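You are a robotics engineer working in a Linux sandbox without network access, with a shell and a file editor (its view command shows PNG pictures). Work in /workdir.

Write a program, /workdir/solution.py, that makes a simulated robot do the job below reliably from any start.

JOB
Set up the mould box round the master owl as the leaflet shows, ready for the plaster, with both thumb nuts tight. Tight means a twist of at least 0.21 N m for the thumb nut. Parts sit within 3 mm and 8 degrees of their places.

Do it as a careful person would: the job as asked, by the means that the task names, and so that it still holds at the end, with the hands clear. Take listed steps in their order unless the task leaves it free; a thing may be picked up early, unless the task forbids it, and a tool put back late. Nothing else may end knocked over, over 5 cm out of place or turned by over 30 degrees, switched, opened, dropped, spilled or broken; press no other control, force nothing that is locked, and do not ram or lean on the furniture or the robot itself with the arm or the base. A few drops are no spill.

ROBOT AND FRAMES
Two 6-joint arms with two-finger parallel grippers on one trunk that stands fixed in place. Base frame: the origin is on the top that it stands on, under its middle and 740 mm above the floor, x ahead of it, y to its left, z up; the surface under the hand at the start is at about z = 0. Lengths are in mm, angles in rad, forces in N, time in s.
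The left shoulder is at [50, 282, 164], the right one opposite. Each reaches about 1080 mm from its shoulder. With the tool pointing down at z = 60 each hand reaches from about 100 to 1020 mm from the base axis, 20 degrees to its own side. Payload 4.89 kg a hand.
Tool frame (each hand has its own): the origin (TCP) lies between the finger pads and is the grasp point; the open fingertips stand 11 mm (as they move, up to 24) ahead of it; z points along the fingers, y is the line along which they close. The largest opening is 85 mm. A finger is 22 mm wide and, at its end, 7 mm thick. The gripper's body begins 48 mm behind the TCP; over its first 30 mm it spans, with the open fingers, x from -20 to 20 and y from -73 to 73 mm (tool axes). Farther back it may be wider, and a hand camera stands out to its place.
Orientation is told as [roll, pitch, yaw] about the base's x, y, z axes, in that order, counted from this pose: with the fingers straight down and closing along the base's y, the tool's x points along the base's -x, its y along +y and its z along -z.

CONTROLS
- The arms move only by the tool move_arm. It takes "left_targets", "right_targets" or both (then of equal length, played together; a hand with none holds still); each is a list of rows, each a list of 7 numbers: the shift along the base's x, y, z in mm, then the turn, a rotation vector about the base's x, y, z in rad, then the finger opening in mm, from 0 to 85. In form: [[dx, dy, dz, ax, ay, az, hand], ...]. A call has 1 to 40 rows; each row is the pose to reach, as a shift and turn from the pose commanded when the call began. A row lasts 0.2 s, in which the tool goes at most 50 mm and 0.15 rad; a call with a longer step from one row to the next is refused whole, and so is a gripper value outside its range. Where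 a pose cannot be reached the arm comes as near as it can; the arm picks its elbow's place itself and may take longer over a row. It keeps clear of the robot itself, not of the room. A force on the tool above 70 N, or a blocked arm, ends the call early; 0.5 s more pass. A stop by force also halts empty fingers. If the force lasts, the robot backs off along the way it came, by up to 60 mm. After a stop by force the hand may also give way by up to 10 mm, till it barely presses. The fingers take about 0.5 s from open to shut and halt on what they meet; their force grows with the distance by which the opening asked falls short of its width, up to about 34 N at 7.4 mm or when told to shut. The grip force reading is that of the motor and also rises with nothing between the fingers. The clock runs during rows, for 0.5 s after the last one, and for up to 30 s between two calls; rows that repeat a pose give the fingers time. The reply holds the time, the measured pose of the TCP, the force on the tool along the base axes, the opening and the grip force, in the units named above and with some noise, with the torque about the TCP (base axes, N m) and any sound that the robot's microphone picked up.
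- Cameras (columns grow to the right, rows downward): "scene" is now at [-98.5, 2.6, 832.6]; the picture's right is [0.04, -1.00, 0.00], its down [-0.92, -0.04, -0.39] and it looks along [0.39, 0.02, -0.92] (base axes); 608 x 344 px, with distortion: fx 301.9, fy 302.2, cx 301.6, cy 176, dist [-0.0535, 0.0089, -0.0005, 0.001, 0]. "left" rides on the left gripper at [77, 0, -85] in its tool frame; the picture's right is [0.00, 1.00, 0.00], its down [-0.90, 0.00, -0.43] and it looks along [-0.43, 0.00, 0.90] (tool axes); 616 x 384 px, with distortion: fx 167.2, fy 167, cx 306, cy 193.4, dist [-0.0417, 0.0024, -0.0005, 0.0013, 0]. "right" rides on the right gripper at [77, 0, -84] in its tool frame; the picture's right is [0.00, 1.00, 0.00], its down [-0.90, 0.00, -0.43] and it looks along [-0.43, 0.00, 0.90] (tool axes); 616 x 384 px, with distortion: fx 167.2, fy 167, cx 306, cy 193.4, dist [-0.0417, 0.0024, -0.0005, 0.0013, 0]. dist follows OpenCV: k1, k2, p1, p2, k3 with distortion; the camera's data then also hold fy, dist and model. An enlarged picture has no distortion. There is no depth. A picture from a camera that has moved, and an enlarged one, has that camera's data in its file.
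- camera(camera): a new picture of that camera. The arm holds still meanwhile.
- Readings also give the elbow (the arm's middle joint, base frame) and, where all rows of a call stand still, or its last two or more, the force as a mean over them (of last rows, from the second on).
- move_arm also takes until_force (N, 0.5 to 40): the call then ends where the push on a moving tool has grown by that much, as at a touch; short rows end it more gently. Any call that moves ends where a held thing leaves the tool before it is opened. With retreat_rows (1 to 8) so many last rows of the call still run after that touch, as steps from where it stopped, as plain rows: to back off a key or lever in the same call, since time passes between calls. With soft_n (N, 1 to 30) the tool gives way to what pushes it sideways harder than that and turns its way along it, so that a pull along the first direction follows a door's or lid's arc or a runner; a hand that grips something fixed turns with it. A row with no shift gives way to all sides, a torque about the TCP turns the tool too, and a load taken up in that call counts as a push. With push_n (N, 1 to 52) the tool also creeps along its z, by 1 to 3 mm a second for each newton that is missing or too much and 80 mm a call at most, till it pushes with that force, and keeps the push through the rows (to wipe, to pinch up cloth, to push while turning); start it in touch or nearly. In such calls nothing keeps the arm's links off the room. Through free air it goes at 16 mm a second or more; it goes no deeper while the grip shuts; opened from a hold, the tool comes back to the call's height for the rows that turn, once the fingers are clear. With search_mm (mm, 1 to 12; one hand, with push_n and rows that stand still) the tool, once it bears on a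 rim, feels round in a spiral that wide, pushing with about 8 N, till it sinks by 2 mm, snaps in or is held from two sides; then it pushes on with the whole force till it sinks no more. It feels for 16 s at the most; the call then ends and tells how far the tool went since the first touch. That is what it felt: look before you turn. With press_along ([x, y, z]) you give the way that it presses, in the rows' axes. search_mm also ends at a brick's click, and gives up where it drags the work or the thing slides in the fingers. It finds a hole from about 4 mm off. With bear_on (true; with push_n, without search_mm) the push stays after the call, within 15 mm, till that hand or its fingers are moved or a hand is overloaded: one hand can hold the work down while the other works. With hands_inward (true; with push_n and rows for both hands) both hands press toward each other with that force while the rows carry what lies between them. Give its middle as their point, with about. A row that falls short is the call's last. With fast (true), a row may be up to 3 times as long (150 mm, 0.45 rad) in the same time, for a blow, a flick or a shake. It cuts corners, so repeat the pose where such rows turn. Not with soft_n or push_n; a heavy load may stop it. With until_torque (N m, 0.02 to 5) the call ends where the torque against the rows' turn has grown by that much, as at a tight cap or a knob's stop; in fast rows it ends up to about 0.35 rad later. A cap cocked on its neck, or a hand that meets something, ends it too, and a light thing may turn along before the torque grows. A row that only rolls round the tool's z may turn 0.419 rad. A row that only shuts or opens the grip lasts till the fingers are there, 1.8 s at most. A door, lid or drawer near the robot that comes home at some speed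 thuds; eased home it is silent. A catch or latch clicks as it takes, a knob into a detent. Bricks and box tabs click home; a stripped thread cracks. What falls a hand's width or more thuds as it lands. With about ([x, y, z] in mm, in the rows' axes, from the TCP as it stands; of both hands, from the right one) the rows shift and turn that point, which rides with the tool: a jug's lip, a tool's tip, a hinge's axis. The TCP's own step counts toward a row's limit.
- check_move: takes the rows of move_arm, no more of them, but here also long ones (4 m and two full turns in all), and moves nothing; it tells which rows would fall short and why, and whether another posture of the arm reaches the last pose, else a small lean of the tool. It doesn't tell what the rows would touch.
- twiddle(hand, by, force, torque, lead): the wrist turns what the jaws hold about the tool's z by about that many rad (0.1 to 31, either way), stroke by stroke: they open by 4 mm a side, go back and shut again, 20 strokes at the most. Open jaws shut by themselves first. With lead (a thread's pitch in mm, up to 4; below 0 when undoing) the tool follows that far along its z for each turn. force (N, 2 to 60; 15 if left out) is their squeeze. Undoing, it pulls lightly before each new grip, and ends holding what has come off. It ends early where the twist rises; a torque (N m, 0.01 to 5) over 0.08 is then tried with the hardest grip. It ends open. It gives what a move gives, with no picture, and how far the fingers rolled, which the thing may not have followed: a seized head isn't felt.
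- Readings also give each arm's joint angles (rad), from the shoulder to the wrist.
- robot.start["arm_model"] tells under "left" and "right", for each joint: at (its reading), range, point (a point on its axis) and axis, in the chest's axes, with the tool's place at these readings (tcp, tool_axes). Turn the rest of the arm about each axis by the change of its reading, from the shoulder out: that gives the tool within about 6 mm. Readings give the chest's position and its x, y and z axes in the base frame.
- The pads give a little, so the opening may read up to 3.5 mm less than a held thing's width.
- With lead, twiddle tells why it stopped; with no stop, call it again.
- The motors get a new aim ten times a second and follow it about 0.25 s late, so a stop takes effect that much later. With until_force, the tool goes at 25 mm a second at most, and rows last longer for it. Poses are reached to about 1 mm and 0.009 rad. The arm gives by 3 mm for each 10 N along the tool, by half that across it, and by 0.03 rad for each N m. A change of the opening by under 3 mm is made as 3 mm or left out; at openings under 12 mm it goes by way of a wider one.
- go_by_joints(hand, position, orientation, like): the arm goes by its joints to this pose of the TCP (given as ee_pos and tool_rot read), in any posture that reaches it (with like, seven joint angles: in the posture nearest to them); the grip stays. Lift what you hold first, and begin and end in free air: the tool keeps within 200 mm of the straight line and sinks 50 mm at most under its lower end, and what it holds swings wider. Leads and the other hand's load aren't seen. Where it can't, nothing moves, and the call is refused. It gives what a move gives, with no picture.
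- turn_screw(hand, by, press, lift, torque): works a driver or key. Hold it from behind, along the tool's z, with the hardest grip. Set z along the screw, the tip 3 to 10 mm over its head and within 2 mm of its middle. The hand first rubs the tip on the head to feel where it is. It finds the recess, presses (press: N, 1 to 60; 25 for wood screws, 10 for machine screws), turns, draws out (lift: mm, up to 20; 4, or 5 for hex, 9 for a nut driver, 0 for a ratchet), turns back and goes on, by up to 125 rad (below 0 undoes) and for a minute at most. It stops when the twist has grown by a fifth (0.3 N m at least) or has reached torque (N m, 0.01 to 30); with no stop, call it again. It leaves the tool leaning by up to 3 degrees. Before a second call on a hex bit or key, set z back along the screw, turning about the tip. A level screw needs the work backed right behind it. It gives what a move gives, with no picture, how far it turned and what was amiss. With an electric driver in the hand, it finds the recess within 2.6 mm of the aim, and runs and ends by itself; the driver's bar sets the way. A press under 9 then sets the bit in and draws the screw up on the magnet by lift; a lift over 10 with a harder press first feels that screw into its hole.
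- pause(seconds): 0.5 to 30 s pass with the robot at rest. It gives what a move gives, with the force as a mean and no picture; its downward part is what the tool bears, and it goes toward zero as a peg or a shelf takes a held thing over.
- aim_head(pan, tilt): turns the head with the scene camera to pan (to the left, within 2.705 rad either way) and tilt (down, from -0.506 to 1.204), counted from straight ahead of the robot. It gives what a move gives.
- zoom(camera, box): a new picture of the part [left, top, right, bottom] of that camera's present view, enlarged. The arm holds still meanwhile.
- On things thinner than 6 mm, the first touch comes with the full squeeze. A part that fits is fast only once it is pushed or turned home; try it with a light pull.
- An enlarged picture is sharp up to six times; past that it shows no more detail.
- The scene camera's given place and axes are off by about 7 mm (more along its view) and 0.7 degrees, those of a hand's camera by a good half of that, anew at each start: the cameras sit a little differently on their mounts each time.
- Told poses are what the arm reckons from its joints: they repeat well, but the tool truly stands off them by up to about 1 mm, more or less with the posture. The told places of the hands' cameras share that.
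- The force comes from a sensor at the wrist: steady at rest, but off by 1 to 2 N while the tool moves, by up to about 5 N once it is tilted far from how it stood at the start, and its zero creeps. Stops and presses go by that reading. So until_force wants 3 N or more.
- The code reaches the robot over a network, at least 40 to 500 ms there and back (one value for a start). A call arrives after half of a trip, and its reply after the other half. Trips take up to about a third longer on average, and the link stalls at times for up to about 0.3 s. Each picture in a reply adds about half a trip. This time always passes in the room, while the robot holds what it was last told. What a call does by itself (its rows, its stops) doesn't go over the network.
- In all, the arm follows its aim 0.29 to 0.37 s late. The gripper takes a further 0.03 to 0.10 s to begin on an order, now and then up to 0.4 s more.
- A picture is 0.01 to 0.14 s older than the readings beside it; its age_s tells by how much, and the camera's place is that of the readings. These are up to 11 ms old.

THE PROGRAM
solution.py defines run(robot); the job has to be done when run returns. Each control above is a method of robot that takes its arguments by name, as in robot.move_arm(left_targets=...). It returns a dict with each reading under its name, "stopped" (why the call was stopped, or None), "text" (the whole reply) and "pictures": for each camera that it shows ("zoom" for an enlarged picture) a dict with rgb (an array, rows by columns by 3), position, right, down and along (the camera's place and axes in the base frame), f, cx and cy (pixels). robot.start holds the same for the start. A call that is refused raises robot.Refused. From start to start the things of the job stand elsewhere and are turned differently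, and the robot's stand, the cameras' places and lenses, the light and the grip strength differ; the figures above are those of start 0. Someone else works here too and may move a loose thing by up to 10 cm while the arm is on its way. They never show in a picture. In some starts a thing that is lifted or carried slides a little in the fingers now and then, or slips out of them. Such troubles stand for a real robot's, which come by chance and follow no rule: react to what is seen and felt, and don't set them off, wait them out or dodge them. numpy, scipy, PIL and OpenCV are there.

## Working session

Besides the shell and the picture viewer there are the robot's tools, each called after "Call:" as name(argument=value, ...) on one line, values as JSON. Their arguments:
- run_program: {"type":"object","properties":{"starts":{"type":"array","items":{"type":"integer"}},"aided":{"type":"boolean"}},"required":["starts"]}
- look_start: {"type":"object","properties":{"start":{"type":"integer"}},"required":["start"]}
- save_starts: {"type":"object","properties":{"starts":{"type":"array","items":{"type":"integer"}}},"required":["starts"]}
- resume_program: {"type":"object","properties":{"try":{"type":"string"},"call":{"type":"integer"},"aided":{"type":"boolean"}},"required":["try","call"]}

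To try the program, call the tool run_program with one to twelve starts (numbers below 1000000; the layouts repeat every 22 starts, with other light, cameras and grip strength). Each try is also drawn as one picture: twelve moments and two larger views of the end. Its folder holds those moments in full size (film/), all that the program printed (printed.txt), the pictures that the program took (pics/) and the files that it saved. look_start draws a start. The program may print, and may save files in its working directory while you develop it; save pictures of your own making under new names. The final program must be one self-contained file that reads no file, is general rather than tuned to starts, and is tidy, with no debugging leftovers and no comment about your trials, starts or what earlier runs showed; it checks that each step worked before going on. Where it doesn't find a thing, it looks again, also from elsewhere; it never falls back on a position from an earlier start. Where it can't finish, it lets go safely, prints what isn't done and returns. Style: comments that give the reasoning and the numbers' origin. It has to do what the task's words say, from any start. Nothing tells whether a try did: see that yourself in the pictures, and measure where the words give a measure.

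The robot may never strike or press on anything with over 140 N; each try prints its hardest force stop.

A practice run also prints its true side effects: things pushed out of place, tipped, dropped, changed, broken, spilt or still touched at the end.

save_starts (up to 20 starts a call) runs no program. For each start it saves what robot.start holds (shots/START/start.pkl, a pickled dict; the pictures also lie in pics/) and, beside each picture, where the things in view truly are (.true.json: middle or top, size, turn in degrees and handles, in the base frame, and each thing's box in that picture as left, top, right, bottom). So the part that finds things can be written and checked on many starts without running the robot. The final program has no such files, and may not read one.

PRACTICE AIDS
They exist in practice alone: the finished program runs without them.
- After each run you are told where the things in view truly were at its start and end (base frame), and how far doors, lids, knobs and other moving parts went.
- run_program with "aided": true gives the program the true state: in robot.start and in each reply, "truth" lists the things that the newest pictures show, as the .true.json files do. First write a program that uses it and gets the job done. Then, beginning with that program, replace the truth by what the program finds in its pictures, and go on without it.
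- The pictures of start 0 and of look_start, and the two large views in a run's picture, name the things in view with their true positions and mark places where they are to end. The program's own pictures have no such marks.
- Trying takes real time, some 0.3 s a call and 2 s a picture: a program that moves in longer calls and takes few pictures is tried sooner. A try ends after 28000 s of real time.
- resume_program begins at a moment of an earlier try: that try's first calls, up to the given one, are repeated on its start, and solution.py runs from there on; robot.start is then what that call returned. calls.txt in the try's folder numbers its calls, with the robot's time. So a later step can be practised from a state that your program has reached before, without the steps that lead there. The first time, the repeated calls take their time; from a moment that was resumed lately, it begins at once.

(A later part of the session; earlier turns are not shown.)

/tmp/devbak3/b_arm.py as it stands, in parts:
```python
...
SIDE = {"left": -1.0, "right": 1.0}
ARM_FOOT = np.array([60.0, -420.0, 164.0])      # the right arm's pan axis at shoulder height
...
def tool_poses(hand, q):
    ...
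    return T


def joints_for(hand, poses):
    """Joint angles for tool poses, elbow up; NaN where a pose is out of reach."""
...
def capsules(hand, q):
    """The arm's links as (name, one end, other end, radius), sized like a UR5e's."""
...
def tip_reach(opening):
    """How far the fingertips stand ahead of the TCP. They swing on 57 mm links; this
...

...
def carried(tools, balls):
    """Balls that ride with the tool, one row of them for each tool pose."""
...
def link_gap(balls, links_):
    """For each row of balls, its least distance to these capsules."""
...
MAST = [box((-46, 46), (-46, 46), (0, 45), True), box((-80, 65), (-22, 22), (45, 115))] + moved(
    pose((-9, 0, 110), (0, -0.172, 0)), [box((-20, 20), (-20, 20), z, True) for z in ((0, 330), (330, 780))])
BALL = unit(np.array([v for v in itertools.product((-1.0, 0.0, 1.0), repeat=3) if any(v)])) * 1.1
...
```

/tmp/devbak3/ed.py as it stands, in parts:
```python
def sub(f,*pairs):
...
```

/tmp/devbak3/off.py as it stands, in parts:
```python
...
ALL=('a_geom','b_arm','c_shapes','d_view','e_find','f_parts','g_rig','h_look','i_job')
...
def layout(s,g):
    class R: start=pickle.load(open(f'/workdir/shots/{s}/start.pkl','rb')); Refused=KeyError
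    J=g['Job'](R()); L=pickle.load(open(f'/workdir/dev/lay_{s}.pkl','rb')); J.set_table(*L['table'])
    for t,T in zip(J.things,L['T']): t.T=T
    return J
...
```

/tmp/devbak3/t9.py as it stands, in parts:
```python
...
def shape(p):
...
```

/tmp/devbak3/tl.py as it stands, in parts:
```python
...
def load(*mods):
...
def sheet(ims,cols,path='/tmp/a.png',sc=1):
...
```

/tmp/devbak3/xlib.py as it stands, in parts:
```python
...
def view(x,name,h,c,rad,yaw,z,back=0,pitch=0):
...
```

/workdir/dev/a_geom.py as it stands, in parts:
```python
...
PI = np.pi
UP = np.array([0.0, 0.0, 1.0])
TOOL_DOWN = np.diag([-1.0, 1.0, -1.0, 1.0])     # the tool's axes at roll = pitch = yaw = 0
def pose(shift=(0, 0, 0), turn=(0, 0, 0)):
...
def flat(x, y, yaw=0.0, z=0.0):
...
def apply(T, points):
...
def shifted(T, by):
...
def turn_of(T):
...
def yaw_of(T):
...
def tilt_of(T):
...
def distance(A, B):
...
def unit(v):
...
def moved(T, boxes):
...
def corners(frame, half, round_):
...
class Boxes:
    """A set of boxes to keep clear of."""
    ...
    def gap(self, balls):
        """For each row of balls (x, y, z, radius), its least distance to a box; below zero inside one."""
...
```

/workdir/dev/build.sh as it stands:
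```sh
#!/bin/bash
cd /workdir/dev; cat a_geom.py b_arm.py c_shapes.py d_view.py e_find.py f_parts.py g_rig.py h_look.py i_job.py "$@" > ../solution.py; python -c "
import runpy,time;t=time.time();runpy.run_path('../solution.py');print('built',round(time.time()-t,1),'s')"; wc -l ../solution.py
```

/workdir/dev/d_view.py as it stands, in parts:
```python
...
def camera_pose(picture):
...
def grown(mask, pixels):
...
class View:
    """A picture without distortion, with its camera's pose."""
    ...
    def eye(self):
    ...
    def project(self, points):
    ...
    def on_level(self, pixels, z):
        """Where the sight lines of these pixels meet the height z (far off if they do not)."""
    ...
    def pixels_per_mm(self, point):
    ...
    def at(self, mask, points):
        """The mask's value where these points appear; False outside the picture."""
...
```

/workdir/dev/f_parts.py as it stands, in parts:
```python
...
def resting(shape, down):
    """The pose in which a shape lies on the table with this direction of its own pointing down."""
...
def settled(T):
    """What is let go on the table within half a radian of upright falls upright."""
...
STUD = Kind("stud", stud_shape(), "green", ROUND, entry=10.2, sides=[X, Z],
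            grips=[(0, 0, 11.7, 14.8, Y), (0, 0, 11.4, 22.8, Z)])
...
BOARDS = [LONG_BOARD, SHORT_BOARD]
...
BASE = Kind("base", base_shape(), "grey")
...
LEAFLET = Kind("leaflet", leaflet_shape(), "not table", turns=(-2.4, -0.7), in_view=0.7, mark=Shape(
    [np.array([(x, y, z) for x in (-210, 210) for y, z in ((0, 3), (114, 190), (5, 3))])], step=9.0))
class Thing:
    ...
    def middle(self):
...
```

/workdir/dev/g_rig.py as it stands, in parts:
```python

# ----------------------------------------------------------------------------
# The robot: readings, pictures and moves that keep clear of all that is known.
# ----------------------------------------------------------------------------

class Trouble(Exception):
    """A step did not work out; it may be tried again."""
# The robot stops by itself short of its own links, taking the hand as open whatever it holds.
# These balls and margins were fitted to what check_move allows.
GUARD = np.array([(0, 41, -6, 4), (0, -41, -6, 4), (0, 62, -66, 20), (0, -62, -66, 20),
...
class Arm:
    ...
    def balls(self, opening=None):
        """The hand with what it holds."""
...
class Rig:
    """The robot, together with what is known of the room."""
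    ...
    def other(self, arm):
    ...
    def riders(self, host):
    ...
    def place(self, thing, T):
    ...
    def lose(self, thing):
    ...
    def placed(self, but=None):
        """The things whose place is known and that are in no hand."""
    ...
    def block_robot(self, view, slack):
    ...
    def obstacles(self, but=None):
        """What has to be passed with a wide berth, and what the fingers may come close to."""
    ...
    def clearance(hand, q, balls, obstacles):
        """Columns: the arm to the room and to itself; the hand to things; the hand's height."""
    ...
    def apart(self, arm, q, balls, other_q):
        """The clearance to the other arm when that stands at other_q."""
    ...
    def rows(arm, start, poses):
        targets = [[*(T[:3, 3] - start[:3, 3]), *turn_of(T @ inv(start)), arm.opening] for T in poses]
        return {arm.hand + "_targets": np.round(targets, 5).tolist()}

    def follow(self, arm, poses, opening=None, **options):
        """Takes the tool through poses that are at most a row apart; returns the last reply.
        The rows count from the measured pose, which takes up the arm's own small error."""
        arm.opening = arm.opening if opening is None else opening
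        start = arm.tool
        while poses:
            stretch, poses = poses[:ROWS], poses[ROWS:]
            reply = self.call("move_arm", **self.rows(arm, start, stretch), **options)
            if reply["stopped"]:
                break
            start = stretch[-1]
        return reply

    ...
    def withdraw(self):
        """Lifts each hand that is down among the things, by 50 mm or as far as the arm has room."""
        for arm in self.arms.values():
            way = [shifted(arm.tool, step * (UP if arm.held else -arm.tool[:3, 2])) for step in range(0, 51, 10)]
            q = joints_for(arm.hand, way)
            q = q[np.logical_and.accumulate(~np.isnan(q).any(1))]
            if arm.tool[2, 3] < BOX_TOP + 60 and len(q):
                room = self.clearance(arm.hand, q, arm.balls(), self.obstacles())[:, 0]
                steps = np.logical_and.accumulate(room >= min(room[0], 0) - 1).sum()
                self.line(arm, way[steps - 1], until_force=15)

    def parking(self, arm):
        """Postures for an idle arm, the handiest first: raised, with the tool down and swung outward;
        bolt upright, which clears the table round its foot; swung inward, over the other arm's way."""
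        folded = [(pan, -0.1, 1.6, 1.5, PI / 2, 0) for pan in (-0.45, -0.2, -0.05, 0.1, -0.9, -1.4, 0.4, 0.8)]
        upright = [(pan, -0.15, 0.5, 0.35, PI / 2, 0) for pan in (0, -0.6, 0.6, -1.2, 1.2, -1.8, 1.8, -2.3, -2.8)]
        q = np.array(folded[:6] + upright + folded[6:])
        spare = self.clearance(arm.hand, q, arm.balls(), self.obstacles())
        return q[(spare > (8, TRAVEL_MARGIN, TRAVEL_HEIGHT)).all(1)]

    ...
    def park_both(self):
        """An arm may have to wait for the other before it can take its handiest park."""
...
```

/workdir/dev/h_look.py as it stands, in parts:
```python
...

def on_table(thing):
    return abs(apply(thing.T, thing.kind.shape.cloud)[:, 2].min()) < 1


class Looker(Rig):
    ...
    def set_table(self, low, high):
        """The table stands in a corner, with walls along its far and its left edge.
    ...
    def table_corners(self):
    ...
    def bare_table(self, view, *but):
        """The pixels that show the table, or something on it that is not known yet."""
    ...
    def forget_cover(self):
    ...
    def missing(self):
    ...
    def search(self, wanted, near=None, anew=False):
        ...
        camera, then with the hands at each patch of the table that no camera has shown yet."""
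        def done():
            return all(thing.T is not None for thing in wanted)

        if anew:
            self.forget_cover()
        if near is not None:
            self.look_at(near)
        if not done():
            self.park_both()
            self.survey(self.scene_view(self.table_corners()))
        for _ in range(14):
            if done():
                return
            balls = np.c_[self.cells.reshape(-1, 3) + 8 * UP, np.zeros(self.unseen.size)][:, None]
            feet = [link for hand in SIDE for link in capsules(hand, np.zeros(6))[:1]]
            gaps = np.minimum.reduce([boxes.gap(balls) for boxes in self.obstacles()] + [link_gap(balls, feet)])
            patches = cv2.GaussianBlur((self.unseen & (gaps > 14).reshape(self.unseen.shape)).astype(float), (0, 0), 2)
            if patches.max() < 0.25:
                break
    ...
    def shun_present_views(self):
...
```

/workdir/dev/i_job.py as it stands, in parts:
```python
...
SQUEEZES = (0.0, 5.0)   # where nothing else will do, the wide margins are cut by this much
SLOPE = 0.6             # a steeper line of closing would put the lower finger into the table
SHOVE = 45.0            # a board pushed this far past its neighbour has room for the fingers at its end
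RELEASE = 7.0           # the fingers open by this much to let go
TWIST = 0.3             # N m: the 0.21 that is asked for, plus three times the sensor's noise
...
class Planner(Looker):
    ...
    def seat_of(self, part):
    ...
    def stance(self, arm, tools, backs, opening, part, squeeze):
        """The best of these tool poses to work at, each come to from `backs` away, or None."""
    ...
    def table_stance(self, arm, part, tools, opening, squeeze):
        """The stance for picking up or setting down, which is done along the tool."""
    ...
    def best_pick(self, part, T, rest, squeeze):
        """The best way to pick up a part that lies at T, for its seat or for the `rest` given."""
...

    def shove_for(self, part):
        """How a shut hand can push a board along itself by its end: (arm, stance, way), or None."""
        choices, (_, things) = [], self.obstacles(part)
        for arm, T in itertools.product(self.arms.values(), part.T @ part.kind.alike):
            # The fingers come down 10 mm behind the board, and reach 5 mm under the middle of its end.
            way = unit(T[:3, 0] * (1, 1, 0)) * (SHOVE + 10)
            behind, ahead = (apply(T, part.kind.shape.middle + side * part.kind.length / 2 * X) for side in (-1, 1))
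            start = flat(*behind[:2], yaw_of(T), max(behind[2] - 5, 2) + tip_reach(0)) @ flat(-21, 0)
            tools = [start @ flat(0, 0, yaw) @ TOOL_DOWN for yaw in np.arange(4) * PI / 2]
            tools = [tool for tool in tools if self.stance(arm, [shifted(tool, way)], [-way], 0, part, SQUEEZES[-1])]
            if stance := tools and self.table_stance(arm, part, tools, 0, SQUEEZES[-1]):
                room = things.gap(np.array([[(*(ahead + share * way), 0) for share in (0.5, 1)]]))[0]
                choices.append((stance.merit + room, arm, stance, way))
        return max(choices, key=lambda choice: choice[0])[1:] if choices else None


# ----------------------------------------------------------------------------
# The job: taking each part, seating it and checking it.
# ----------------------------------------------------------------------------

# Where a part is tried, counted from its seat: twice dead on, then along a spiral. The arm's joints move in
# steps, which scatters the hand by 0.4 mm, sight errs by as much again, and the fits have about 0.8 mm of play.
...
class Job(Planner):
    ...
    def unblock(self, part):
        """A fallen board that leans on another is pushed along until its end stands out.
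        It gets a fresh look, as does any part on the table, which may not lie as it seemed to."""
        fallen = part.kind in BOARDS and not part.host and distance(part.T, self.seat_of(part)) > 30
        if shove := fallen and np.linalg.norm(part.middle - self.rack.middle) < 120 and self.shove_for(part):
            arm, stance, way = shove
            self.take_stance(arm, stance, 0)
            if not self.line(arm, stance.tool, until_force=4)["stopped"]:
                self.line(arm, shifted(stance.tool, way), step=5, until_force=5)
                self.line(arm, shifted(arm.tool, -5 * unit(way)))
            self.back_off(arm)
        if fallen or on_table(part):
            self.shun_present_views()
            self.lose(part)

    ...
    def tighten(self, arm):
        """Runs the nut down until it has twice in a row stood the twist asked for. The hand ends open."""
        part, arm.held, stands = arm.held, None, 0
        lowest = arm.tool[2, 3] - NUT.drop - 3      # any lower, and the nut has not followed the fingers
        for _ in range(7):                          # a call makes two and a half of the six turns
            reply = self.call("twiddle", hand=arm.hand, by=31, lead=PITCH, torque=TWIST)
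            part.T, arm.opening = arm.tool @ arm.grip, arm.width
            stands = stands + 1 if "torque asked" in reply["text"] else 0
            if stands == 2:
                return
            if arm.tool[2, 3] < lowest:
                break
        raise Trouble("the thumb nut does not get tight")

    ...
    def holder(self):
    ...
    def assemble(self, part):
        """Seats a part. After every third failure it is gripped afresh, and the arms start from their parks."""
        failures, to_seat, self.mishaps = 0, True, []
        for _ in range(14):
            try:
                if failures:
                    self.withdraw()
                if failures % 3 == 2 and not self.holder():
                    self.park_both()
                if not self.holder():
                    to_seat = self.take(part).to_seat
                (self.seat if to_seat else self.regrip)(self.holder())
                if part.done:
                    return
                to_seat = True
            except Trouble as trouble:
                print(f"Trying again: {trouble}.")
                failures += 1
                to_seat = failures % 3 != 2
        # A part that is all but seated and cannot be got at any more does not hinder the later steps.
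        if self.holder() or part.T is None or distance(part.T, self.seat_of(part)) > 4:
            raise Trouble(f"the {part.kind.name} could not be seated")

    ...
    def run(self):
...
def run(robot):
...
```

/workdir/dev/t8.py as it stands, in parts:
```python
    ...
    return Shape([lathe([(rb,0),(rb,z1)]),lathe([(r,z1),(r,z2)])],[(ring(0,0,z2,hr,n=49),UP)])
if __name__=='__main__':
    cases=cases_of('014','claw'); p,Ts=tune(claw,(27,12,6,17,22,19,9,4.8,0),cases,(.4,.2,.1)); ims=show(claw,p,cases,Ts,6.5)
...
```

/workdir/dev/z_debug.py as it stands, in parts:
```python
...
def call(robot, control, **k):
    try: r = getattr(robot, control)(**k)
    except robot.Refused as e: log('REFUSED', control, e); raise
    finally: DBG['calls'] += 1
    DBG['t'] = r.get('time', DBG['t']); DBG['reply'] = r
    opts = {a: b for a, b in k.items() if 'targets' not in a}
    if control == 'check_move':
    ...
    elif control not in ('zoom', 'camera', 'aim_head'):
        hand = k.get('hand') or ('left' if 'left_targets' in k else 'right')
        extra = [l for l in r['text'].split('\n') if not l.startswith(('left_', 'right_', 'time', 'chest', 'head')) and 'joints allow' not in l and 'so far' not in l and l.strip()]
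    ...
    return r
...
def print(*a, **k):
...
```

```bash
cd /workdir/dev; cat > /tmp/f8.py <<'E'
from off import *
load(*ALL)
feet=[l for h in SIDE for l in capsules(h,np.zeros(6))[:1]]
for s in range(12):
    J=layout(s,globals()); g=[]
    for p in J.parts:
        if p.T is None or p.kind in BOARDS: continue
        B=carried(p.T[None],np.c_[p.kind.shape.points[::3],np.zeros(len(p.kind.shape.points[::3]))])
        room,things=J.obstacles(p); g.append((things.gap(B)[0],room.gap(B)[0],np.linalg.norm(np.abs(p.middle[:2])-np.abs(ARM_FOOT[:2]))))
    g=np.array(g); print(s,'base',J.base.T[:2,3].round(),round(np.degrees(yaw_of(J.base.T))),'rack',J.rack.T[:2,3].round(),round(np.degrees(yaw_of(J.rack.T))),'leaf',J.leaflet.T[:2,3].round(),'gaps',np.sort(g[:,0])[:4].round(),'room',g[:,1].min().round(),'foot',g[:,2].min().round(),'missing',len(J.missing()))
for s in (44,66,46,68,48,70):
    S=pickle.load(open(f'/workdir/shots/{s}/start.pkl','rb')); print(s,S['left_ee_pos'],S['left_tool_rot'],S['right_ee_pos'],S['right_tool_rot'])
E
PYTHONPATH=.:$PYTHONPATH python /tmp/f8.py
```

```text
0 base [301.  74.] -94 rack [273. 351.] -115 leaf [513. -12.] gaps [19. 24. 27. 27.] room 39.0 foot 139.0 missing 0Traceback (most recent call last):
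  File "/tmp/f8.py", line 10, in <module>
    g=np.array(g); print(s,'base',J.base.T[:2,3].round(),round(np.degrees(yaw_of(J.base.T))),'rack',J.rack.T[:2,3].round(),round(np.degrees(yaw_of(J.rack.T))),'leaf',J.leaflet.T[:2,3].round(),'gaps',np.sort(g[:,0])[:4].round(),'room',g[:,1].min().round(),'foot',g[:,2].min().round(),'missing',len(J.missing()))
                                                                                                    ~~~~~~~~^^^^^^
TypeError: 'NoneType' object is not subscriptable
```

```bash
cd /workdir/dev; cat > mklay2.py <<'E'
# complete layouts from the first saved state of finished runs
from off import *
load(*ALL)
best={}
for d in sorted(glob.glob('/workdir/runs/04[1-4]*')):
    s=int(d.split('start')[-1])%22; fs=sorted(glob.glob(d+'/state_*.pkl'))
    if not fs: continue
    S=pickle.load(open(fs[0],'rb')); T=[t['T'] for t in S['things']]
    if s not in best or sum(t is None for t in T)<=sum(t is None for t in best[s]['T']): best[s]=dict(table=S['job']['table'],T=T)
for s,L in sorted(best.items()):
    old=pickle.load(open(f'lay_{s}.pkl','rb')); L['T']=[a if a is not None else b for a,b in zip(L['T'],old['T'])]
    pickle.dump(L,open(f'lay_{s}.pkl','wb'))
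E
python mklay2.py; PYTHONPATH=.:$PYTHONPATH python /tmp/f8.py
```

```text
0 base [302.  75.] -94 rack [276. 352.] -115 leaf [514. -12.] gaps [19. 25. 27. 27.] room 39.0 foot 140.0 missing 0
1 base [254.  99.] -85 rack [307. 334.] -74 leaf [470.  74.] gaps [20. 30. 35. 35.] room 35.0 foot 187.0 missing 0
2 base [313. -55.] -105 rack [276. 213.] -74 leaf [538. -17.] gaps [17. 19. 26. 27.] room 60.0 foot 180.0 missing 0
3 base [342.  30.] -87 rack [301. 322.] -70 leaf [486.  58.] gaps [25. 26. 26. 32.] room 37.0 foot 134.0 missing 0
4 base [272.  27.] -84 rack [250. 269.] -65 leaf [445.  17.] gaps [27. 29. 33. 36.] room 43.0 foot 125.0 missing 0
5 base [359.  -0.] -67 rack [418. 301.] -68 leaf [522.   2.] gaps [26. 32. 32. 34.] room 31.0 foot 158.0 missing 0
6 base [331. -38.] -96 rack [326. 219.] -77 leaf [529. -41.] gaps [23. 31. 31. 36.] room 53.0 foot 133.0 missing 0
7 base [150.  97.] 91 rack [389. 273.] -80 leaf [514.  84.] gaps [20. 36. 36. 50.] room 32.0 foot 145.0 missing 0
8 base [305. -54.] -90 rack [365. 223.] -91 leaf [498.  94.] gaps [17. 19. 24. 24.] room 47.0 foot 119.0 missing 0
9 base [321. -32.] -91 rack [409. 253.] -95 leaf [ 521. -100.] gaps [29. 34. 38. 44.] room 34.0 foot 142.0 missing 0
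10 base [331. -28.] -82 rack [347. 237.] -107 leaf [ 509. -120.] gaps [18. 18. 27. 33.] room 44.0 foot 158.0 missing 0
11 base [208.  81.] 175 rack [387. 299.] -91 leaf [520.  85.] gaps [37. 38. 41. 49.] room 27.0 foot 156.0 missing 0
44 [560.9, 384.3, 276.6] [0.0, 0.0, 0.0] [530.7, -181.7, 244.4] [0.0, 0.0, 0.0]
66 [599.2, 389.0, 303.5] [0.0, 0.0, 0.0] [601.0, -196.7, 263.4] [0.0, 0.0, 0.0]
46 [560.2, 34.1, 341.9] [0.0, 0.0, 0.0] [521.8, -350.0, 260.4] [0.0, 0.0, 0.0]
68 [643.9, 67.8, 257.8] [0.0, 0.0, 0.0] [496.9, -432.9, 289.4] [0.0, 0.0, 0.0]
48 [547.9, 121.8, 314.9] [0.0, 0.0, 0.002] [495.4, -264.0, 260.2] [-0.002, 0.0, 0.0]
70 [534.5, 170.2, 325.9] [-0.002, -0.002, 0.0] [480.2, -290.8, 269.8] [0.0, 0.0, 0.002]
```

```bash
cd /workdir/dev; cat > mock.py <<'E'
# whole runs against a stand-in robot with perfect vision: finds dead ends of the planner
from off import *
import collections, traceback
load(*ALL)
LAY=[pickle.load(open(f'/workdir/dev/lay_{s}.pkl','rb')) for s in range(12)]
SHOTS=collections.defaultdict(list)
for f in glob.glob('/workdir/shots/*/start.pkl'): SHOTS[int(f.split('/')[-2])%22].append(f)
FEET=[l for h in SIDE for l in capsules(h,np.zeros(6))[:1]]
_print=print
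class Sim(Job):
    def __init__(self,seed):
        rng=self.rng=np.random.default_rng(seed); s=self.s=seed%12
        class R: start=pickle.load(open(sorted(SHOTS[s])[rng.integers(len(SHOTS[s]))],'rb')); Refused=KeyError
        super().__init__(R()); self.notes=[]; self.calls=0; self.true_table=LAY[s]['table']; self.set_table(*self.true_table)
        for t,T in zip(self.things,LAY[s]['T']): t.T=None if t in self.parts else T
        self.block.T=None
        for t in (self.base,self.rack):
            T0=t.T
            for _ in range(100):
                self.place(t,T0@flat(*rng.normal(0,12,2),rng.normal(0,.15)))
                if self.roomy(t,15,12): break
            else: self.place(t,T0)
        for t in [self.block]+[p for p in self.parts if p.kind not in BOARDS]:
            pool=[L['T'][i] for L in LAY for i,o in enumerate(self.things) if o.kind.name==t.kind.name]
            while True:
                T=pool[rng.integers(len(pool))]; m=apply(T,t.kind.shape.middle)*(1,1,0)+(*rng.normal(0,25,2),0)
                t.T=flat(*m[:2],yaw_of(T) if t is self.block else rng.uniform(0,7))@flat(*-t.kind.shape.middle[:2])
                if self.roomy(t,17,27): break
        self.truth={t:t.T for t in self.things}
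        for t in self.things: t.T=None
        self.moved=self.parts[rng.integers(16)] if rng.random()<.7 else None
        self.slip=self.parts[rng.integers(16)] if rng.random()<.7 else None
        self.late=rng.random()<.4
    def roomy(self,t,gap,room_gap,foot=119):
        pts=np.vstack([apply(o.T,o.kind.shape.points[::5]) for o in [t]+self.riders(t)]); B=np.c_[pts,np.zeros(len(pts))][None]
        room=Boxes(self.walls+MAST+moved(self.leaflet.T,LEAFLET.shape.boxes))
        things=Boxes([b for o in self.placed(t) if o.host is not t and o.kind is not LEAFLET for b in moved(o.T,o.kind.shape.boxes)])
        return (things.gap(B)[0]>gap and room.gap(B)[0]>room_gap and np.linalg.norm(np.abs(t.middle[:2])-np.abs(ARM_FOOT[:2]))>foot and link_gap(B,FEET)[0]>min(gap,20)
                and (pts[:,:2]>self.true_table[0]+25).all())
    def scatter(self,part,at,low,high,rest,gap):
        keep=part.T,part.host; part.host=None
        for i in range(400):
            w,d=self.rng.uniform(0,7),self.rng.uniform(low,high+i/3)
            part.T=flat(at[0]+d*np.cos(w),at[1]+d*np.sin(w),self.rng.uniform(0,7))@flat(*-apply(rest,part.kind.shape.middle)[:2])@rest
            if self.roomy(part,gap,gap+10): break
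        self.truth[part]=part.T; part.T,part.host=keep
    def someone(self,part):
        if part is self.moved and part.kind not in BOARDS and on_table(part):
            self.moved=None; self.scatter(part,part.middle,50,100,part.kind.rests[int(part.kind is STUD)],15); self.notes.append('moved '+part.kind.name)
    def call(self,control,**k):
        self.calls+=1
        if control=='check_move': return dict(text='')
        if control=='twiddle': self.arms[k['hand']].width=44; return dict(text='torque asked')
        if control!='move_arm': return {}
        hand='left' if 'left_targets' in k else 'right'; arm=self.arms[hand]; start=arm.tool; stopped=None
        for row in k[hand+'_targets']:
            T=pose(start[:3,3]+row[:3],row[3:6])@pose(turn=turn_of(start)); q=joints_for(hand,T)[0]
            if np.isnan(q).any(): self.notes.append('out of range'); q=arm.q
            if arm.held and 'until_force' in k and T[2,3]<arm.tool[2,3]-.1:
                P=T@arm.grip; part=arm.held; floor=(self.seat_of(part)[2,3]+part.kind.drop-P[2,3]) if distance(P,self.seat_of(part))<20 else -apply(P,part.kind.shape.cloud)[:,2].min()
                if floor>0: T=shifted(T,floor*UP); stopped='touch'
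            arm.tool,arm.q=T,q
            if stopped: break
        arm.tool=shifted(arm.tool,self.rng.normal(0,.25,3)); q=joints_for(hand,arm.tool)[0]; arm.q=arm.q if np.isnan(q).any() else q
        arm.width=max(row[6],self.between if row[6]==0 else 0)
        if arm.held:
            part=arm.held; part.T=self.truth[part]=arm.tool@arm.grip; arm.width=arm.gripped
            if part is self.slip and 'until_force' not in k and self.rng.random()<.4:
                self.slip=arm.held=None; arm.width=0; kind=part.kind
                rest=resting(kind.shape,Y) if kind in BOARDS else kind.rests[1 if kind is STUD else self.rng.integers(len(kind.rests))*(self.rng.random()<.4)]
                self.scatter(part,part.middle,0,40,rest,6); self.lose(part); self.notes.append('slip '+kind.name+' %d %d %.1f'%(*self.truth[part][:2,3],tilt_of(rest)))
                raise Trouble('slipped')
        return dict(stopped=stopped,text='')
    between=0
    def close_on(self,arm,part,grasp,tool):
        self.someone(part)
        self.between=grasp.width if distance(self.truth[part],part.T)<5 else 0
        return super().close_on(arm,part,grasp,tool)
    def put_aside(self,arm):
        part=arm.held; self.notes.append('aside'); super().put_aside(arm); self.truth[part]=part.T
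    def let_go(self,arm):
        part=arm.held; super().let_go(arm)
        if not self.holder() and apply(part.T,part.kind.shape.cloud)[:,2].min()<3: self.truth[part]=settled(part.T)
    def plan_for_twin(self,part):
        before={t:t.T for t in self.parts}; r=super().plan_for_twin(part)
        for t in self.parts:
            if t is not part and t.T is not before[t]: self.truth[t],self.truth[part]=self.truth[part],self.truth[t]; self.notes.append('twin')
        return r
    def blank(self,T,f,centre,size,slack):
        v=View.__new__(View); v.T,v.f,v.centre,v.size=T,f,np.array(centre),np.array(size); v.rgb=np.ones((size[1],size[0],3),np.uint8); return self.block_robot(v,slack)
    def hand_view(self,arm,points):
        v=self.blank(arm.tool@arm.camera,167,(306,193),(616,384),.004); p=np.clip(v.project(points),0,(615,383)).astype(int); lo,hi=p.min(0),p.max(0)
        m=np.ones_like(v.blocked); m[lo[1]:hi[1],lo[0]:hi[0]]=False; v.blocked|=m; return v
    def scene_view(self,points): return self.blank(camera_pose(self.scene_lens),302,(302,176),(608,344),.014)
    def survey(self,view):
        free=self.bare_table(view)
        for t in self.missing():
            if not t.host and (view.at(free,apply(self.truth[t],t.kind.shape.points[::5])).mean()>(.75 if t in self.parts else .3) or t.kind in (BASE,LEAFLET) or (t.kind in BOARDS and view.at(~view.blocked,apply(self.truth[t],t.kind.shape.points[::5])).mean()>.6)): self.place(t,self.truth[t])
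        clear = ~grown(~free, min(10 * view.pixels_per_mm(view.on_level(view.size / 2, 0)), 25))
        self.unseen &= ~view.at(clear, self.cells.reshape(-1, 3)).reshape(self.unseen.shape)
    def first_look(self):
        self.scene_lens=json.load(open('/workdir/runs/044_start69/pics/002_scene.json')); self.forget_cover(); self.survey(self.scene_view(None))
    def calibrate(self,arm):
        try: super().calibrate(arm)
        except Done: pass
        return self.base.T,np.eye(4)
    def sight(self,arm,thing):
        if not self.late: self.someone(thing)
        if distance(self.truth[thing],thing.T)<25: thing.T=shifted(self.truth[thing],(*self.rng.normal(0,.3,2),0))
        else: self.lose(thing)
    def sight_base(self,arm): pass
    def sight_held(self,arm,by=None): arm.grip=pose((self.rng.normal(0,.3),0,self.rng.normal(0,.3)))@arm.grip
    def sits(self,arm,part): self.truth[part]=part.T; return True
    def find_fallen(self,*a): pass
class Done(Exception): pass
import json
Colours=lambda *a: None
def spot(kinds,most,view,*a,**k): return [(1,BASE,J.base.T)] if view.at(~view.blocked,apply(J.base.T,BASE.shape.points)).mean()>.5 else []
def fit(shape,T,*a): return T,1
def least_squares(*a,**k): raise Done
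def print(*a): J.notes.append('!'+str(a[0]).replace('Trying again: ',''))
def squash(notes):
    return ' | '.join(n if c==1 else f'{n} x{c}' for n,c in ((n,len(list(g))) for n,g in itertools.groupby(notes)))
if __name__=='__main__':
  for seed in eval(sys.argv[1]):
    t0=time.time(); J=Sim(seed); J.run(); ok=all(p.done for p in J.parts)
    bad=[p for p in J.parts if not p.done][:1]; high=min(a.tool[2,3] for a in J.arms.values())
    _print(seed,'OK  ' if ok else 'FAIL','%ds %d calls'%(time.time()-t0,J.calls),'LOW'*bool(high<200),[(J.parts.index(p),J.truth[p][:3,3].round().tolist()) for p in bad],squash(J.notes[:-1])[:600],flush=True)
E
export OMP_NUM_THREADS=1 OPENBLAS_NUM_THREADS=1; (timeout 400 python mock.py 'range(0,3)' > /tmp/c1.txt 2>&1 & timeout 400 python mock.py 'range(3,6)' > /tmp/c2.txt 2>&1; wait); cat /tmp/c1.txt /tmp/c2.txt
```

```text
0 OK   33s 323 calls  [] moved owl | aside | slip thumb nut -21 203 0.0 | !slipped.
1 OK   19s 324 calls  [] slip owl 93 70 1.6 | !slipped. | aside
2 OK   27s 345 calls  [] aside | moved stud | aside x2 | slip claw 149 -295 0.0 | !slipped.
3 OK   19s 323 calls  [] aside | moved claw | !the fingers closed to 0.0 mm on the claw.
4 OK   31s 341 calls  [] aside | slip claw 287 -120 0.0 | !slipped. | aside
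5 OK   21s 339 calls  [] aside | moved stud | !the fingers closed to 0.0 mm on the stud. | aside x2
```

```bash
cd /workdir/dev; cat > mk.sh <<'E'
#!/bin/bash
# mk.sh FROM TO: mock runs on two cores, from a frozen copy of the sources
export OMP_NUM_THREADS=1 OPENBLAS_NUM_THREADS=1; cd /workdir/dev
python mock.py "range($1,$2,2)" > /tmp/m_$1_a.txt 2>&1 & python mock.py "range($1+1,$2,2)" > /tmp/m_$1_b.txt 2>&1; wait
cat /tmp/m_$1_[ab].txt | awk '{n[$2]++} END{for(k in n) print k, n[k]}'; grep -hv " OK " /tmp/m_$1_[ab].txt | cut -c1-420; grep -h "OK.*LOW" /tmp/m_$1_[ab].txt | cut -c1-200
E
chmod +x mk.sh; ./mk.sh 6 126
```

```text
Still running in the background as job /tmp/bash_jobs.1000/564219c93d7a (pid 14945).
```

```bash
cat /tmp/m_6_[ab].txt | wc -l; grep -hv " OK " /tmp/m_6_[ab].txt | cut -c1-420; grep -h "OK.*LOW" /tmp/m_6_[ab].txt | cut -c1-200; echo; cat /tmp/m_6_[ab].txt | grep " OK " | tr '|' '\n' | grep -o '!.*' | sed 's/ x[0-9]* *$//; s/ *$//; s/on the .*//' | sort | uniq -c
```

```text
116
90 FAIL 36s 269 calls  [(9, [241.0, -61.0, 4.0])] aside | slip long board 241 -61 1.6 | !slipped. | !no hand could get at the long board. x13 | !Stopped: the long board could not be seated.
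92 FAIL 39s 287 calls  [(9, [307.0, -53.0, 4.0])] slip long board 306 -53 1.6 | !slipped. | twin | !no hand could get at the long board. x14 | !Stopped: the long board could not be seated.
61 FAIL 153s 804 calls  [(0, [334.0, 98.0, 16.0])] slip clay half 333 97 3.1 | !slipped. | !not found: clay half. x13 | !Stopped: the clay half could not be seated.
81 FAIL 134s 264 calls  [(14, [39.0, 188.0, 0.0])] !no free way was found. x14 | !Stopped: the thumb nut could not be seated.
83 FAIL 35s 319 calls  [(11, [347.0, 96.0, 4.0])] moved stud | !the fingers closed to 0.0 mm on the stud. | aside x2 | slip short board 347 95 1.6 | !slipped. | !no hand could get at the short board. x13 | !Stopped: the short board could not be seated.

      4 !no free way was found.
     76 !slipped.
     21 !the fingers closed to 0.0 mm 
```

```bash
cd /workdir/dev; grep -h "OK.*no free way" /tmp/m_6_[ab].txt | cut -c1-250; cat > /tmp/f9.py <<'E'
import mock; from mock import *
seed=int(sys.argv[1]); J=mock.J=Sim(seed); n=0
route=Rig.route
def r(self,arm,goal,opening,wary):
    global n
    try: return route(self,arm,goal,opening,wary)
    except Trouble as e:
        n+=1; o=self.other(arm); sp=lambda q: np.c_[self.clearance(arm.hand,q,arm.balls(opening),self.obstacles()),self.apart(arm,q,arm.balls(opening),o.q)]
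        mock._print(e,arm.hand,'held' if arm.held else '',arm.q,'->',goal,arm.tool[:3,3],tool_poses(arm.hand,goal)[0,:3,3],'other',o.q,'\n',sp(np.array([arm.q,goal])).ravel(),'wary',wary)
        pickle.dump((seed,arm.hand,goal,opening,[t.T for t in self.things],{h:(a.q,a.tool,a.opening,a.width,a.grip,a.held and self.things.index(a.held)) for h,a in self.arms.items()}),open(f'/tmp/nw_{seed}_{n}.pkl','wb'))
        if n>=int(sys.argv[2]): raise SystemExit
        raise
Rig.route=r; J.run()
E
export OMP_NUM_THREADS=1 OPENBLAS_NUM_THREADS=1; PYTHONPATH=.:$PYTHONPATH python /tmp/f9.py 81 4
```

```text
58 OK   44s 304 calls  [] !no free way was found. | aside
98 OK   84s 350 calls  [] aside x2 | !no free way was found. x3 | aside
45 OK   34s 343 calls  [] moved plug | !the fingers closed to 0.0 mm on the plug. | aside | slip thumb nut 179 96 0.0 | !slipped. | !no free way was found. | aside
53 OK   35s 325 calls  [] aside | moved stud | aside | !no free way was found.
no free way was found right  [-0.45 -0.1   1.6   1.5   1.57 -0.  ] -> [1.38 0.4  1.75 2.15 1.57 1.54] [ 522.2 -494.5  372.4] [ 38.71 187.74 100.56] other [ 0.8  -0.1   1.6   1.5   1.57 -0.  ] 
 [ 24.    60.   353.31 168.26  24.    60.    81.47   0.87] wary 0
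no free way was found right  [-0.45 -0.1   1.6   1.5   1.57 -0.  ] -> [ 1.38  0.4   1.75  2.15  1.57 -0.03] [ 522.2 -494.5  372.4] [ 38.71 187.74 100.56] other [ 0.8  -0.1   1.6   1.5   1.57 -0.  ] 
 [ 24.    60.   353.31 168.26  24.    60.    81.47   8.34] wary 0
no free way was found right  [-0.45 -0.1   1.6   1.5   1.57 -0.  ] -> [ 1.38  0.4   1.75  2.15  1.57 -0.56] [ 522.2 -494.5  372.4] [ 38.71 187.74 100.56] other [ 0.8  -0.1   1.6   1.5   1.57 -0.  ] 
 [ 24.    60.   353.31 168.58  24.    60.    81.47   8.9 ] wary 0
no free way was found right  [-0.45 -0.1   1.6   1.5   1.57 -0.  ] -> [ 1.38  0.4   1.75  2.15  1.57 -1.08] [ 522.2 -494.5  372.4] [ 38.71 187.74 100.56] other [ 0.8  -0.1   1.6   1.5   1.57 -0.  ] 
 [ 24.    60.   353.31 168.58  24.    60.    81.47   8.9 ] wary 0
```

```bash
cd /workdir/dev; cat > /tmp/f10.py <<'E'
from off import *
load(*ALL)
J=layout(9,globals()); L,R=J.arms['left'],J.arms['right']
goal=np.array([[1.38,0.4,1.75,2.15,1.57,-0.56]])
for wall in (510,533,600):
  J.set_table((-80,-600),(745,wall)); print('wall',wall)
  for lift,el in ((-.15,.5),(0,.4),(0.05,.4),(.1,.35)):
    q=np.array([(pan,lift,el,lift+el,PI/2,0) for pan in (0,0.6,0.9,1.2,1.8,-0.6,-1.2)])
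    print('  ',lift,el,J.clearance('left',q,L.balls(),J.obstacles())[:,0].round(),'apart',[round(J.apart(R,goal,R.balls(),p)[0]) for p in q])
E
PYTHONPATH=.:$PYTHONPATH python /tmp/f10.py
```

```text
wall 510
   -0.15 0.5 [ 18. -14. -31. -44. -81. -20. -96.] apart [-52, -8, 32, 73, 94, -18, 63]
   0 0.4 [  18.   21.   18.   15.  -24.  -66. -172.] apart [-50, -14, 25, 66, 94, -11, 69]
   0.05 0.4 [  18.   24.   24.   24.  -24.  -88. -209.] apart [-50, -19, 20, 61, 94, -11, 69]
   0.1 0.35 [  18.   24.   24.   24.  -24. -100. -228.] apart [-49, -27, 10, 52, 94, -11, 69]
wall 533
   -0.15 0.5 [ 24.   9.  -8. -21. -58.   3. -73.] apart [-52, -8, 32, 73, 94, -18, 63]
   0 0.4 [  24.   24.   24.   24.   -1.  -43. -149.] apart [-50, -14, 25, 66, 94, -11, 69]
   0.05 0.4 [  24.   24.   24.   24.   -1.  -65. -186.] apart [-50, -19, 20, 61, 94, -11, 69]
   0.1 0.35 [  24.   24.   24.   24.   -1.  -77. -205.] apart [-49, -27, 10, 52, 94, -11, 69]
wall 600
   -0.15 0.5 [24. 24. 24. 24.  9. 24. -6.] apart [-52, -8, 32, 73, 94, -18, 63]
   0 0.4 [ 24.  24.  24.  24.  24.  24. -82.] apart [-50, -14, 25, 66, 94, -11, 69]
   0.05 0.4 [  24.   24.   24.   24.   24.    2. -119.] apart [-50, -19, 20, 61, 94, -11, 69]
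   0.1 0.35 [  24.   24.   24.   24.   24.  -10. -138.] apart [-49, -27, 10, 52, 94, -11, 69]
```

```bash
cd /workdir/dev; cat > /tmp/p.py <<'E'
from ed import sub, between
sub('g_rig.py','''        q = np.array(folded[:6] + upright + folded[6:])
''','''        upright += [(pan, 0, 0.45, 0.45, PI / 2, 0) for pan in (0.9, 1.3)]      # not leaning back into a near wall
        q = np.array(folded[:6] + upright + folded[6:])
''')
sub('h_look.py','''        if not done():
            self.park_both()
''','''        if not done():
            self.shun_present_views()       # so that a second search does not repeat the first
            self.park_both()
''')
sub('i_job.py','''SHOVE = 45.0            # a board pushed this far past its neighbour has room for the fingers at its end
''','''SHOVES = (45, 90, 135)  # a board whose end stands out by 45 mm past its neighbour has room for the fingers
''')
between('i_job.py','    def shove_for(self, part):','''

# ----------------------------------------------------------------------------
# The job''','''    def shove_for(self, part):
        """How a shut hand can push a board along itself by its end: (arm, stance, way), or None.
        The shortest push is taken after which the board can be gripped, or else the one with most room."""
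        choices, (_, things), squeeze = [], self.obstacles(part), SQUEEZES[-1]
        for push, T in itertools.product(SHOVES, part.T @ part.kind.alike):
            along = unit(T[:3, 0] * (1, 1, 0))
            behind, ahead = (apply(T, part.kind.shape.middle + side * part.kind.length / 2 * X) for side in (-1, 1))
            room = things.gap(np.array([[(*(ahead + far * along), 0) for far in range(25, push + 11, 10)]]))[0]
            if push > SHOVES[0] and room < 0:
                continue
            frees = self.best_pick(part, shifted(part.T, push * along), part.T, squeeze) is not None
            # The fingers come down 10 mm behind the board, and reach 5 mm under the middle of its end.
            start = flat(*behind[:2], yaw_of(T), max(behind[2] - 5, 2) + tip_reach(0)) @ flat(-21, 0)
            way = (push + 10) * along
            for arm in self.arms.values():
                tools = [start @ flat(0, 0, yaw) @ TOOL_DOWN for yaw in np.arange(4) * PI / 2]
                tools = [tool for tool in tools if self.stance(arm, [shifted(tool, way)], [-way], 0, part, squeeze)]
                if stance := tools and self.table_stance(arm, part, tools, 0, squeeze):
                    choices.append(((frees and room > 0, -push, stance.merit + room), arm, stance, way))
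        return max(choices, key=lambda choice: choice[0])[1:] if choices else None
''')
sub('i_job.py','''        """A fallen board that leans on another is pushed along until its end stands out.
        It gets a fresh look, as does any part on the table, which may not lie as it seemed to."""
''','''        """A board that has fallen on the rack, or on the table beside something, is pushed along until its end
        stands out. It gets a fresh look, as does any part on the table, which may not lie as it seemed to."""
''','''        if shove := fallen and np.linalg.norm(part.middle - self.rack.middle) < 120 and self.shove_for(part):
''','''        slides = on_table(part, 5) or np.linalg.norm(part.middle - self.rack.middle) < 120
        if shove := fallen and slides and self.shove_for(part):
''')
sub('h_look.py','''def on_table(thing):
    return abs(apply(thing.T, thing.kind.shape.cloud)[:, 2].min()) < 1
''','''def on_table(thing, within=1):
    return abs(apply(thing.T, thing.kind.shape.cloud)[:, 2].min()) < within
''')
sub('mock.py','''    def sight_base(self,arm): pass
''','''    def sight_base(self,arm): pass
    def shove_for(self,part):
        r=super().shove_for(part); self.notes.append('shove %s'%(r and round(np.linalg.norm(r[2])-10)))
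        if r: self.truth[part]=shifted(self.truth[part],r[2]-10*unit(r[2]))
        return r
''')
E
PYTHONPATH=.:$PYTHONPATH python /tmp/p.py; awk 'length>120' [a-i]_*.py; cat /tmp/m_6_[ab].txt | grep -v " OK " | cut -c1-50
export OMP_NUM_THREADS=1 OPENBLAS_NUM_THREADS=1; (timeout 560 python mock.py '[90,92,61,58,45]' > /tmp/c1.txt 2>&1 & timeout 560 python mock.py '[81,83,98,53]' > /tmp/c2.txt 2>&1; wait); cat /tmp/c1.txt /tmp/c2.txt
```

```text
90 FAIL 36s 269 calls  [(9, [241.0, -61.0, 4.0])] 
92 FAIL 39s 287 calls  [(9, [307.0, -53.0, 4.0])] 
61 FAIL 153s 804 calls  [(0, [334.0, 98.0, 16.0])]
81 FAIL 134s 264 calls  [(14, [39.0, 188.0, 0.0])]
83 FAIL 35s 319 calls  [(11, [347.0, 96.0, 4.0])] 
90 OK   43s 380 calls  [] aside | slip long board 241 -61 1.6 | !slipped. | shove 45 | !no hand could get at the long board. | moved claw | aside x2
92 FAIL 63s 287 calls  [(9, [307.0, -53.0, 4.0])] slip long board 306 -53 1.6 | !slipped. | twin | shove None | !no hand could get at the long board. | shove None | !no hand could get at the long board. | shove None | !no hand could get at the long board. | shove None | !no hand could get at the long board. | shove None | !no hand could get at the long board. | shove None | !no hand could get at the long board. | shove None | !no hand could get at the long board. | shove None | !no hand could get at the long board. | shove None | !no hand could get at the long board. | shove None | !no hand could get at the long board. | shove None | !no hand
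61 FAIL 135s 848 calls  [(0, [334.0, 98.0, 16.0])] slip clay half 333 97 3.1 | !slipped. | !not found: clay half. x13 | !Stopped: the clay half could not be seated.
58 OK   45s 304 calls  [] !no free way was found. | aside
45 OK   25s 338 calls  [] moved plug | !the fingers closed to 0.0 mm on the plug. | aside | slip thumb nut 179 96 0.0 | !slipped. | aside
81 OK   23s 280 calls  [] 
83 OK   32s 351 calls  [] moved stud | !the fingers closed to 0.0 mm on the stud. | aside x2 | slip short board 347 95 1.6 | !slipped. | shove 45 | !no hand could get at the short board.
98 OK   93s 350 calls  [] aside x2 | !no free way was found. x3 | aside
53 OK   32s 325 calls  [] aside | moved stud | aside | !no free way was found.
```

```bash
cd /workdir/dev; cat > mtop.py <<'E'
# top views of mock runs at their n-th trouble that is no slip
import mock; from mock import *
def top(J):
    im=np.full((620,900,3),235,np.uint8); px=lambda p: np.c_[450-p[:,1]*.7,540-p[:,0]*.7]
    def poly(p,c,fill=True):
        h=cv2.convexHull((px(p)*8).astype(np.int32)); fill and cv2.fillConvexPoly(im,h,c,cv2.LINE_AA,3); cv2.polylines(im,[h],True,(0,0,0) if fill else c,1,cv2.LINE_AA,3)
    poly(J.table_corners(),(220,205,170))
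    C=dict(clay=(190,90,50),white=(255,255,255),yellow=(230,200,0),green=(0,160,0),bright=(240,240,240),blue=(50,90,200),red=(220,0,0),black=(30,30,30),grey=(130,130,130),wood=(190,150,90))
    for t in J.things:
        T=J.truth[t] if t.T is None else t.T
        for p in t.kind.shape.pieces: poly(apply(T,p),C.get(t.kind.colour,(200,200,255)))
    for b in MAST[:2]: poly(corners(*b),(80,80,110))
    for a in J.arms.values():
        for _,p,q,r in capsules(a.hand,a.q): poly(np.vstack([p+BALL*r/1.1,q+BALL*r/1.1]),(0,120,200),False)
    return im
ims=[]
for seed in eval(sys.argv[1]):
    J=mock.J=Sim(seed)
    def pr(*a):
        if 'slipped' not in a[0] and 'closed to' not in a[0]: im=top(J); cv2.putText(im,f'{seed} {a[0]}',(4,20),0,.6,(200,0,0),2); ims.append(im); raise KeyboardInterrupt
    mock.print=pr
    try: J.run()
    except KeyboardInterrupt: pass
sheet(ims,2)
E
export OMP_NUM_THREADS=1 OPENBLAS_NUM_THREADS=1; (python mtop.py '[92,61]' & (for s in 98 58 53; do PYTHONPATH=.:$PYTHONPATH python /tmp/f9.py $s 1; done); wait)
```

```text
no free way was found left  [ 0.1  -0.1   1.6   1.5   1.57  0.  ] -> [ 1.69  0.17  2.3   1.5   1.87 -0.2 ] [492.61 241.73 372.6 ] [-23.28 247.94  62.08] other [-0.45 -0.1   1.6   1.5   1.57  0.  ] 
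 [ 24.    60.   350.28 395.46  16.56  46.4   42.03 267.68] wary 0
no free way was found right  [-0.05 -0.1   1.6   1.5   1.57  0.  ] -> [1.49 0.55 1.52 2.07 1.57 0.56] [ 515.16 -308.44  372.47] [-20.14 254.35  96.76] other [-0.6  -0.15  0.5   0.35  1.57  0.  ] 
 [ 24.    60.   350.15 379.8   24.    57.4   74.44   1.59] wary 0
no free way was found left  [0.51 0.   2.13 2.13 1.57 0.77] -> [ 1.55  0.49  1.6   1.96  1.8  -1.04] [371.18  90.04 138.02] [  -7.23 -190.29   97.77] other [-0.45 -0.1   1.6   1.5   1.57 -0.  ] 
 [ 24.    18.49 121.42 297.26  24.    60.    79.74   3.92] wary 0
```

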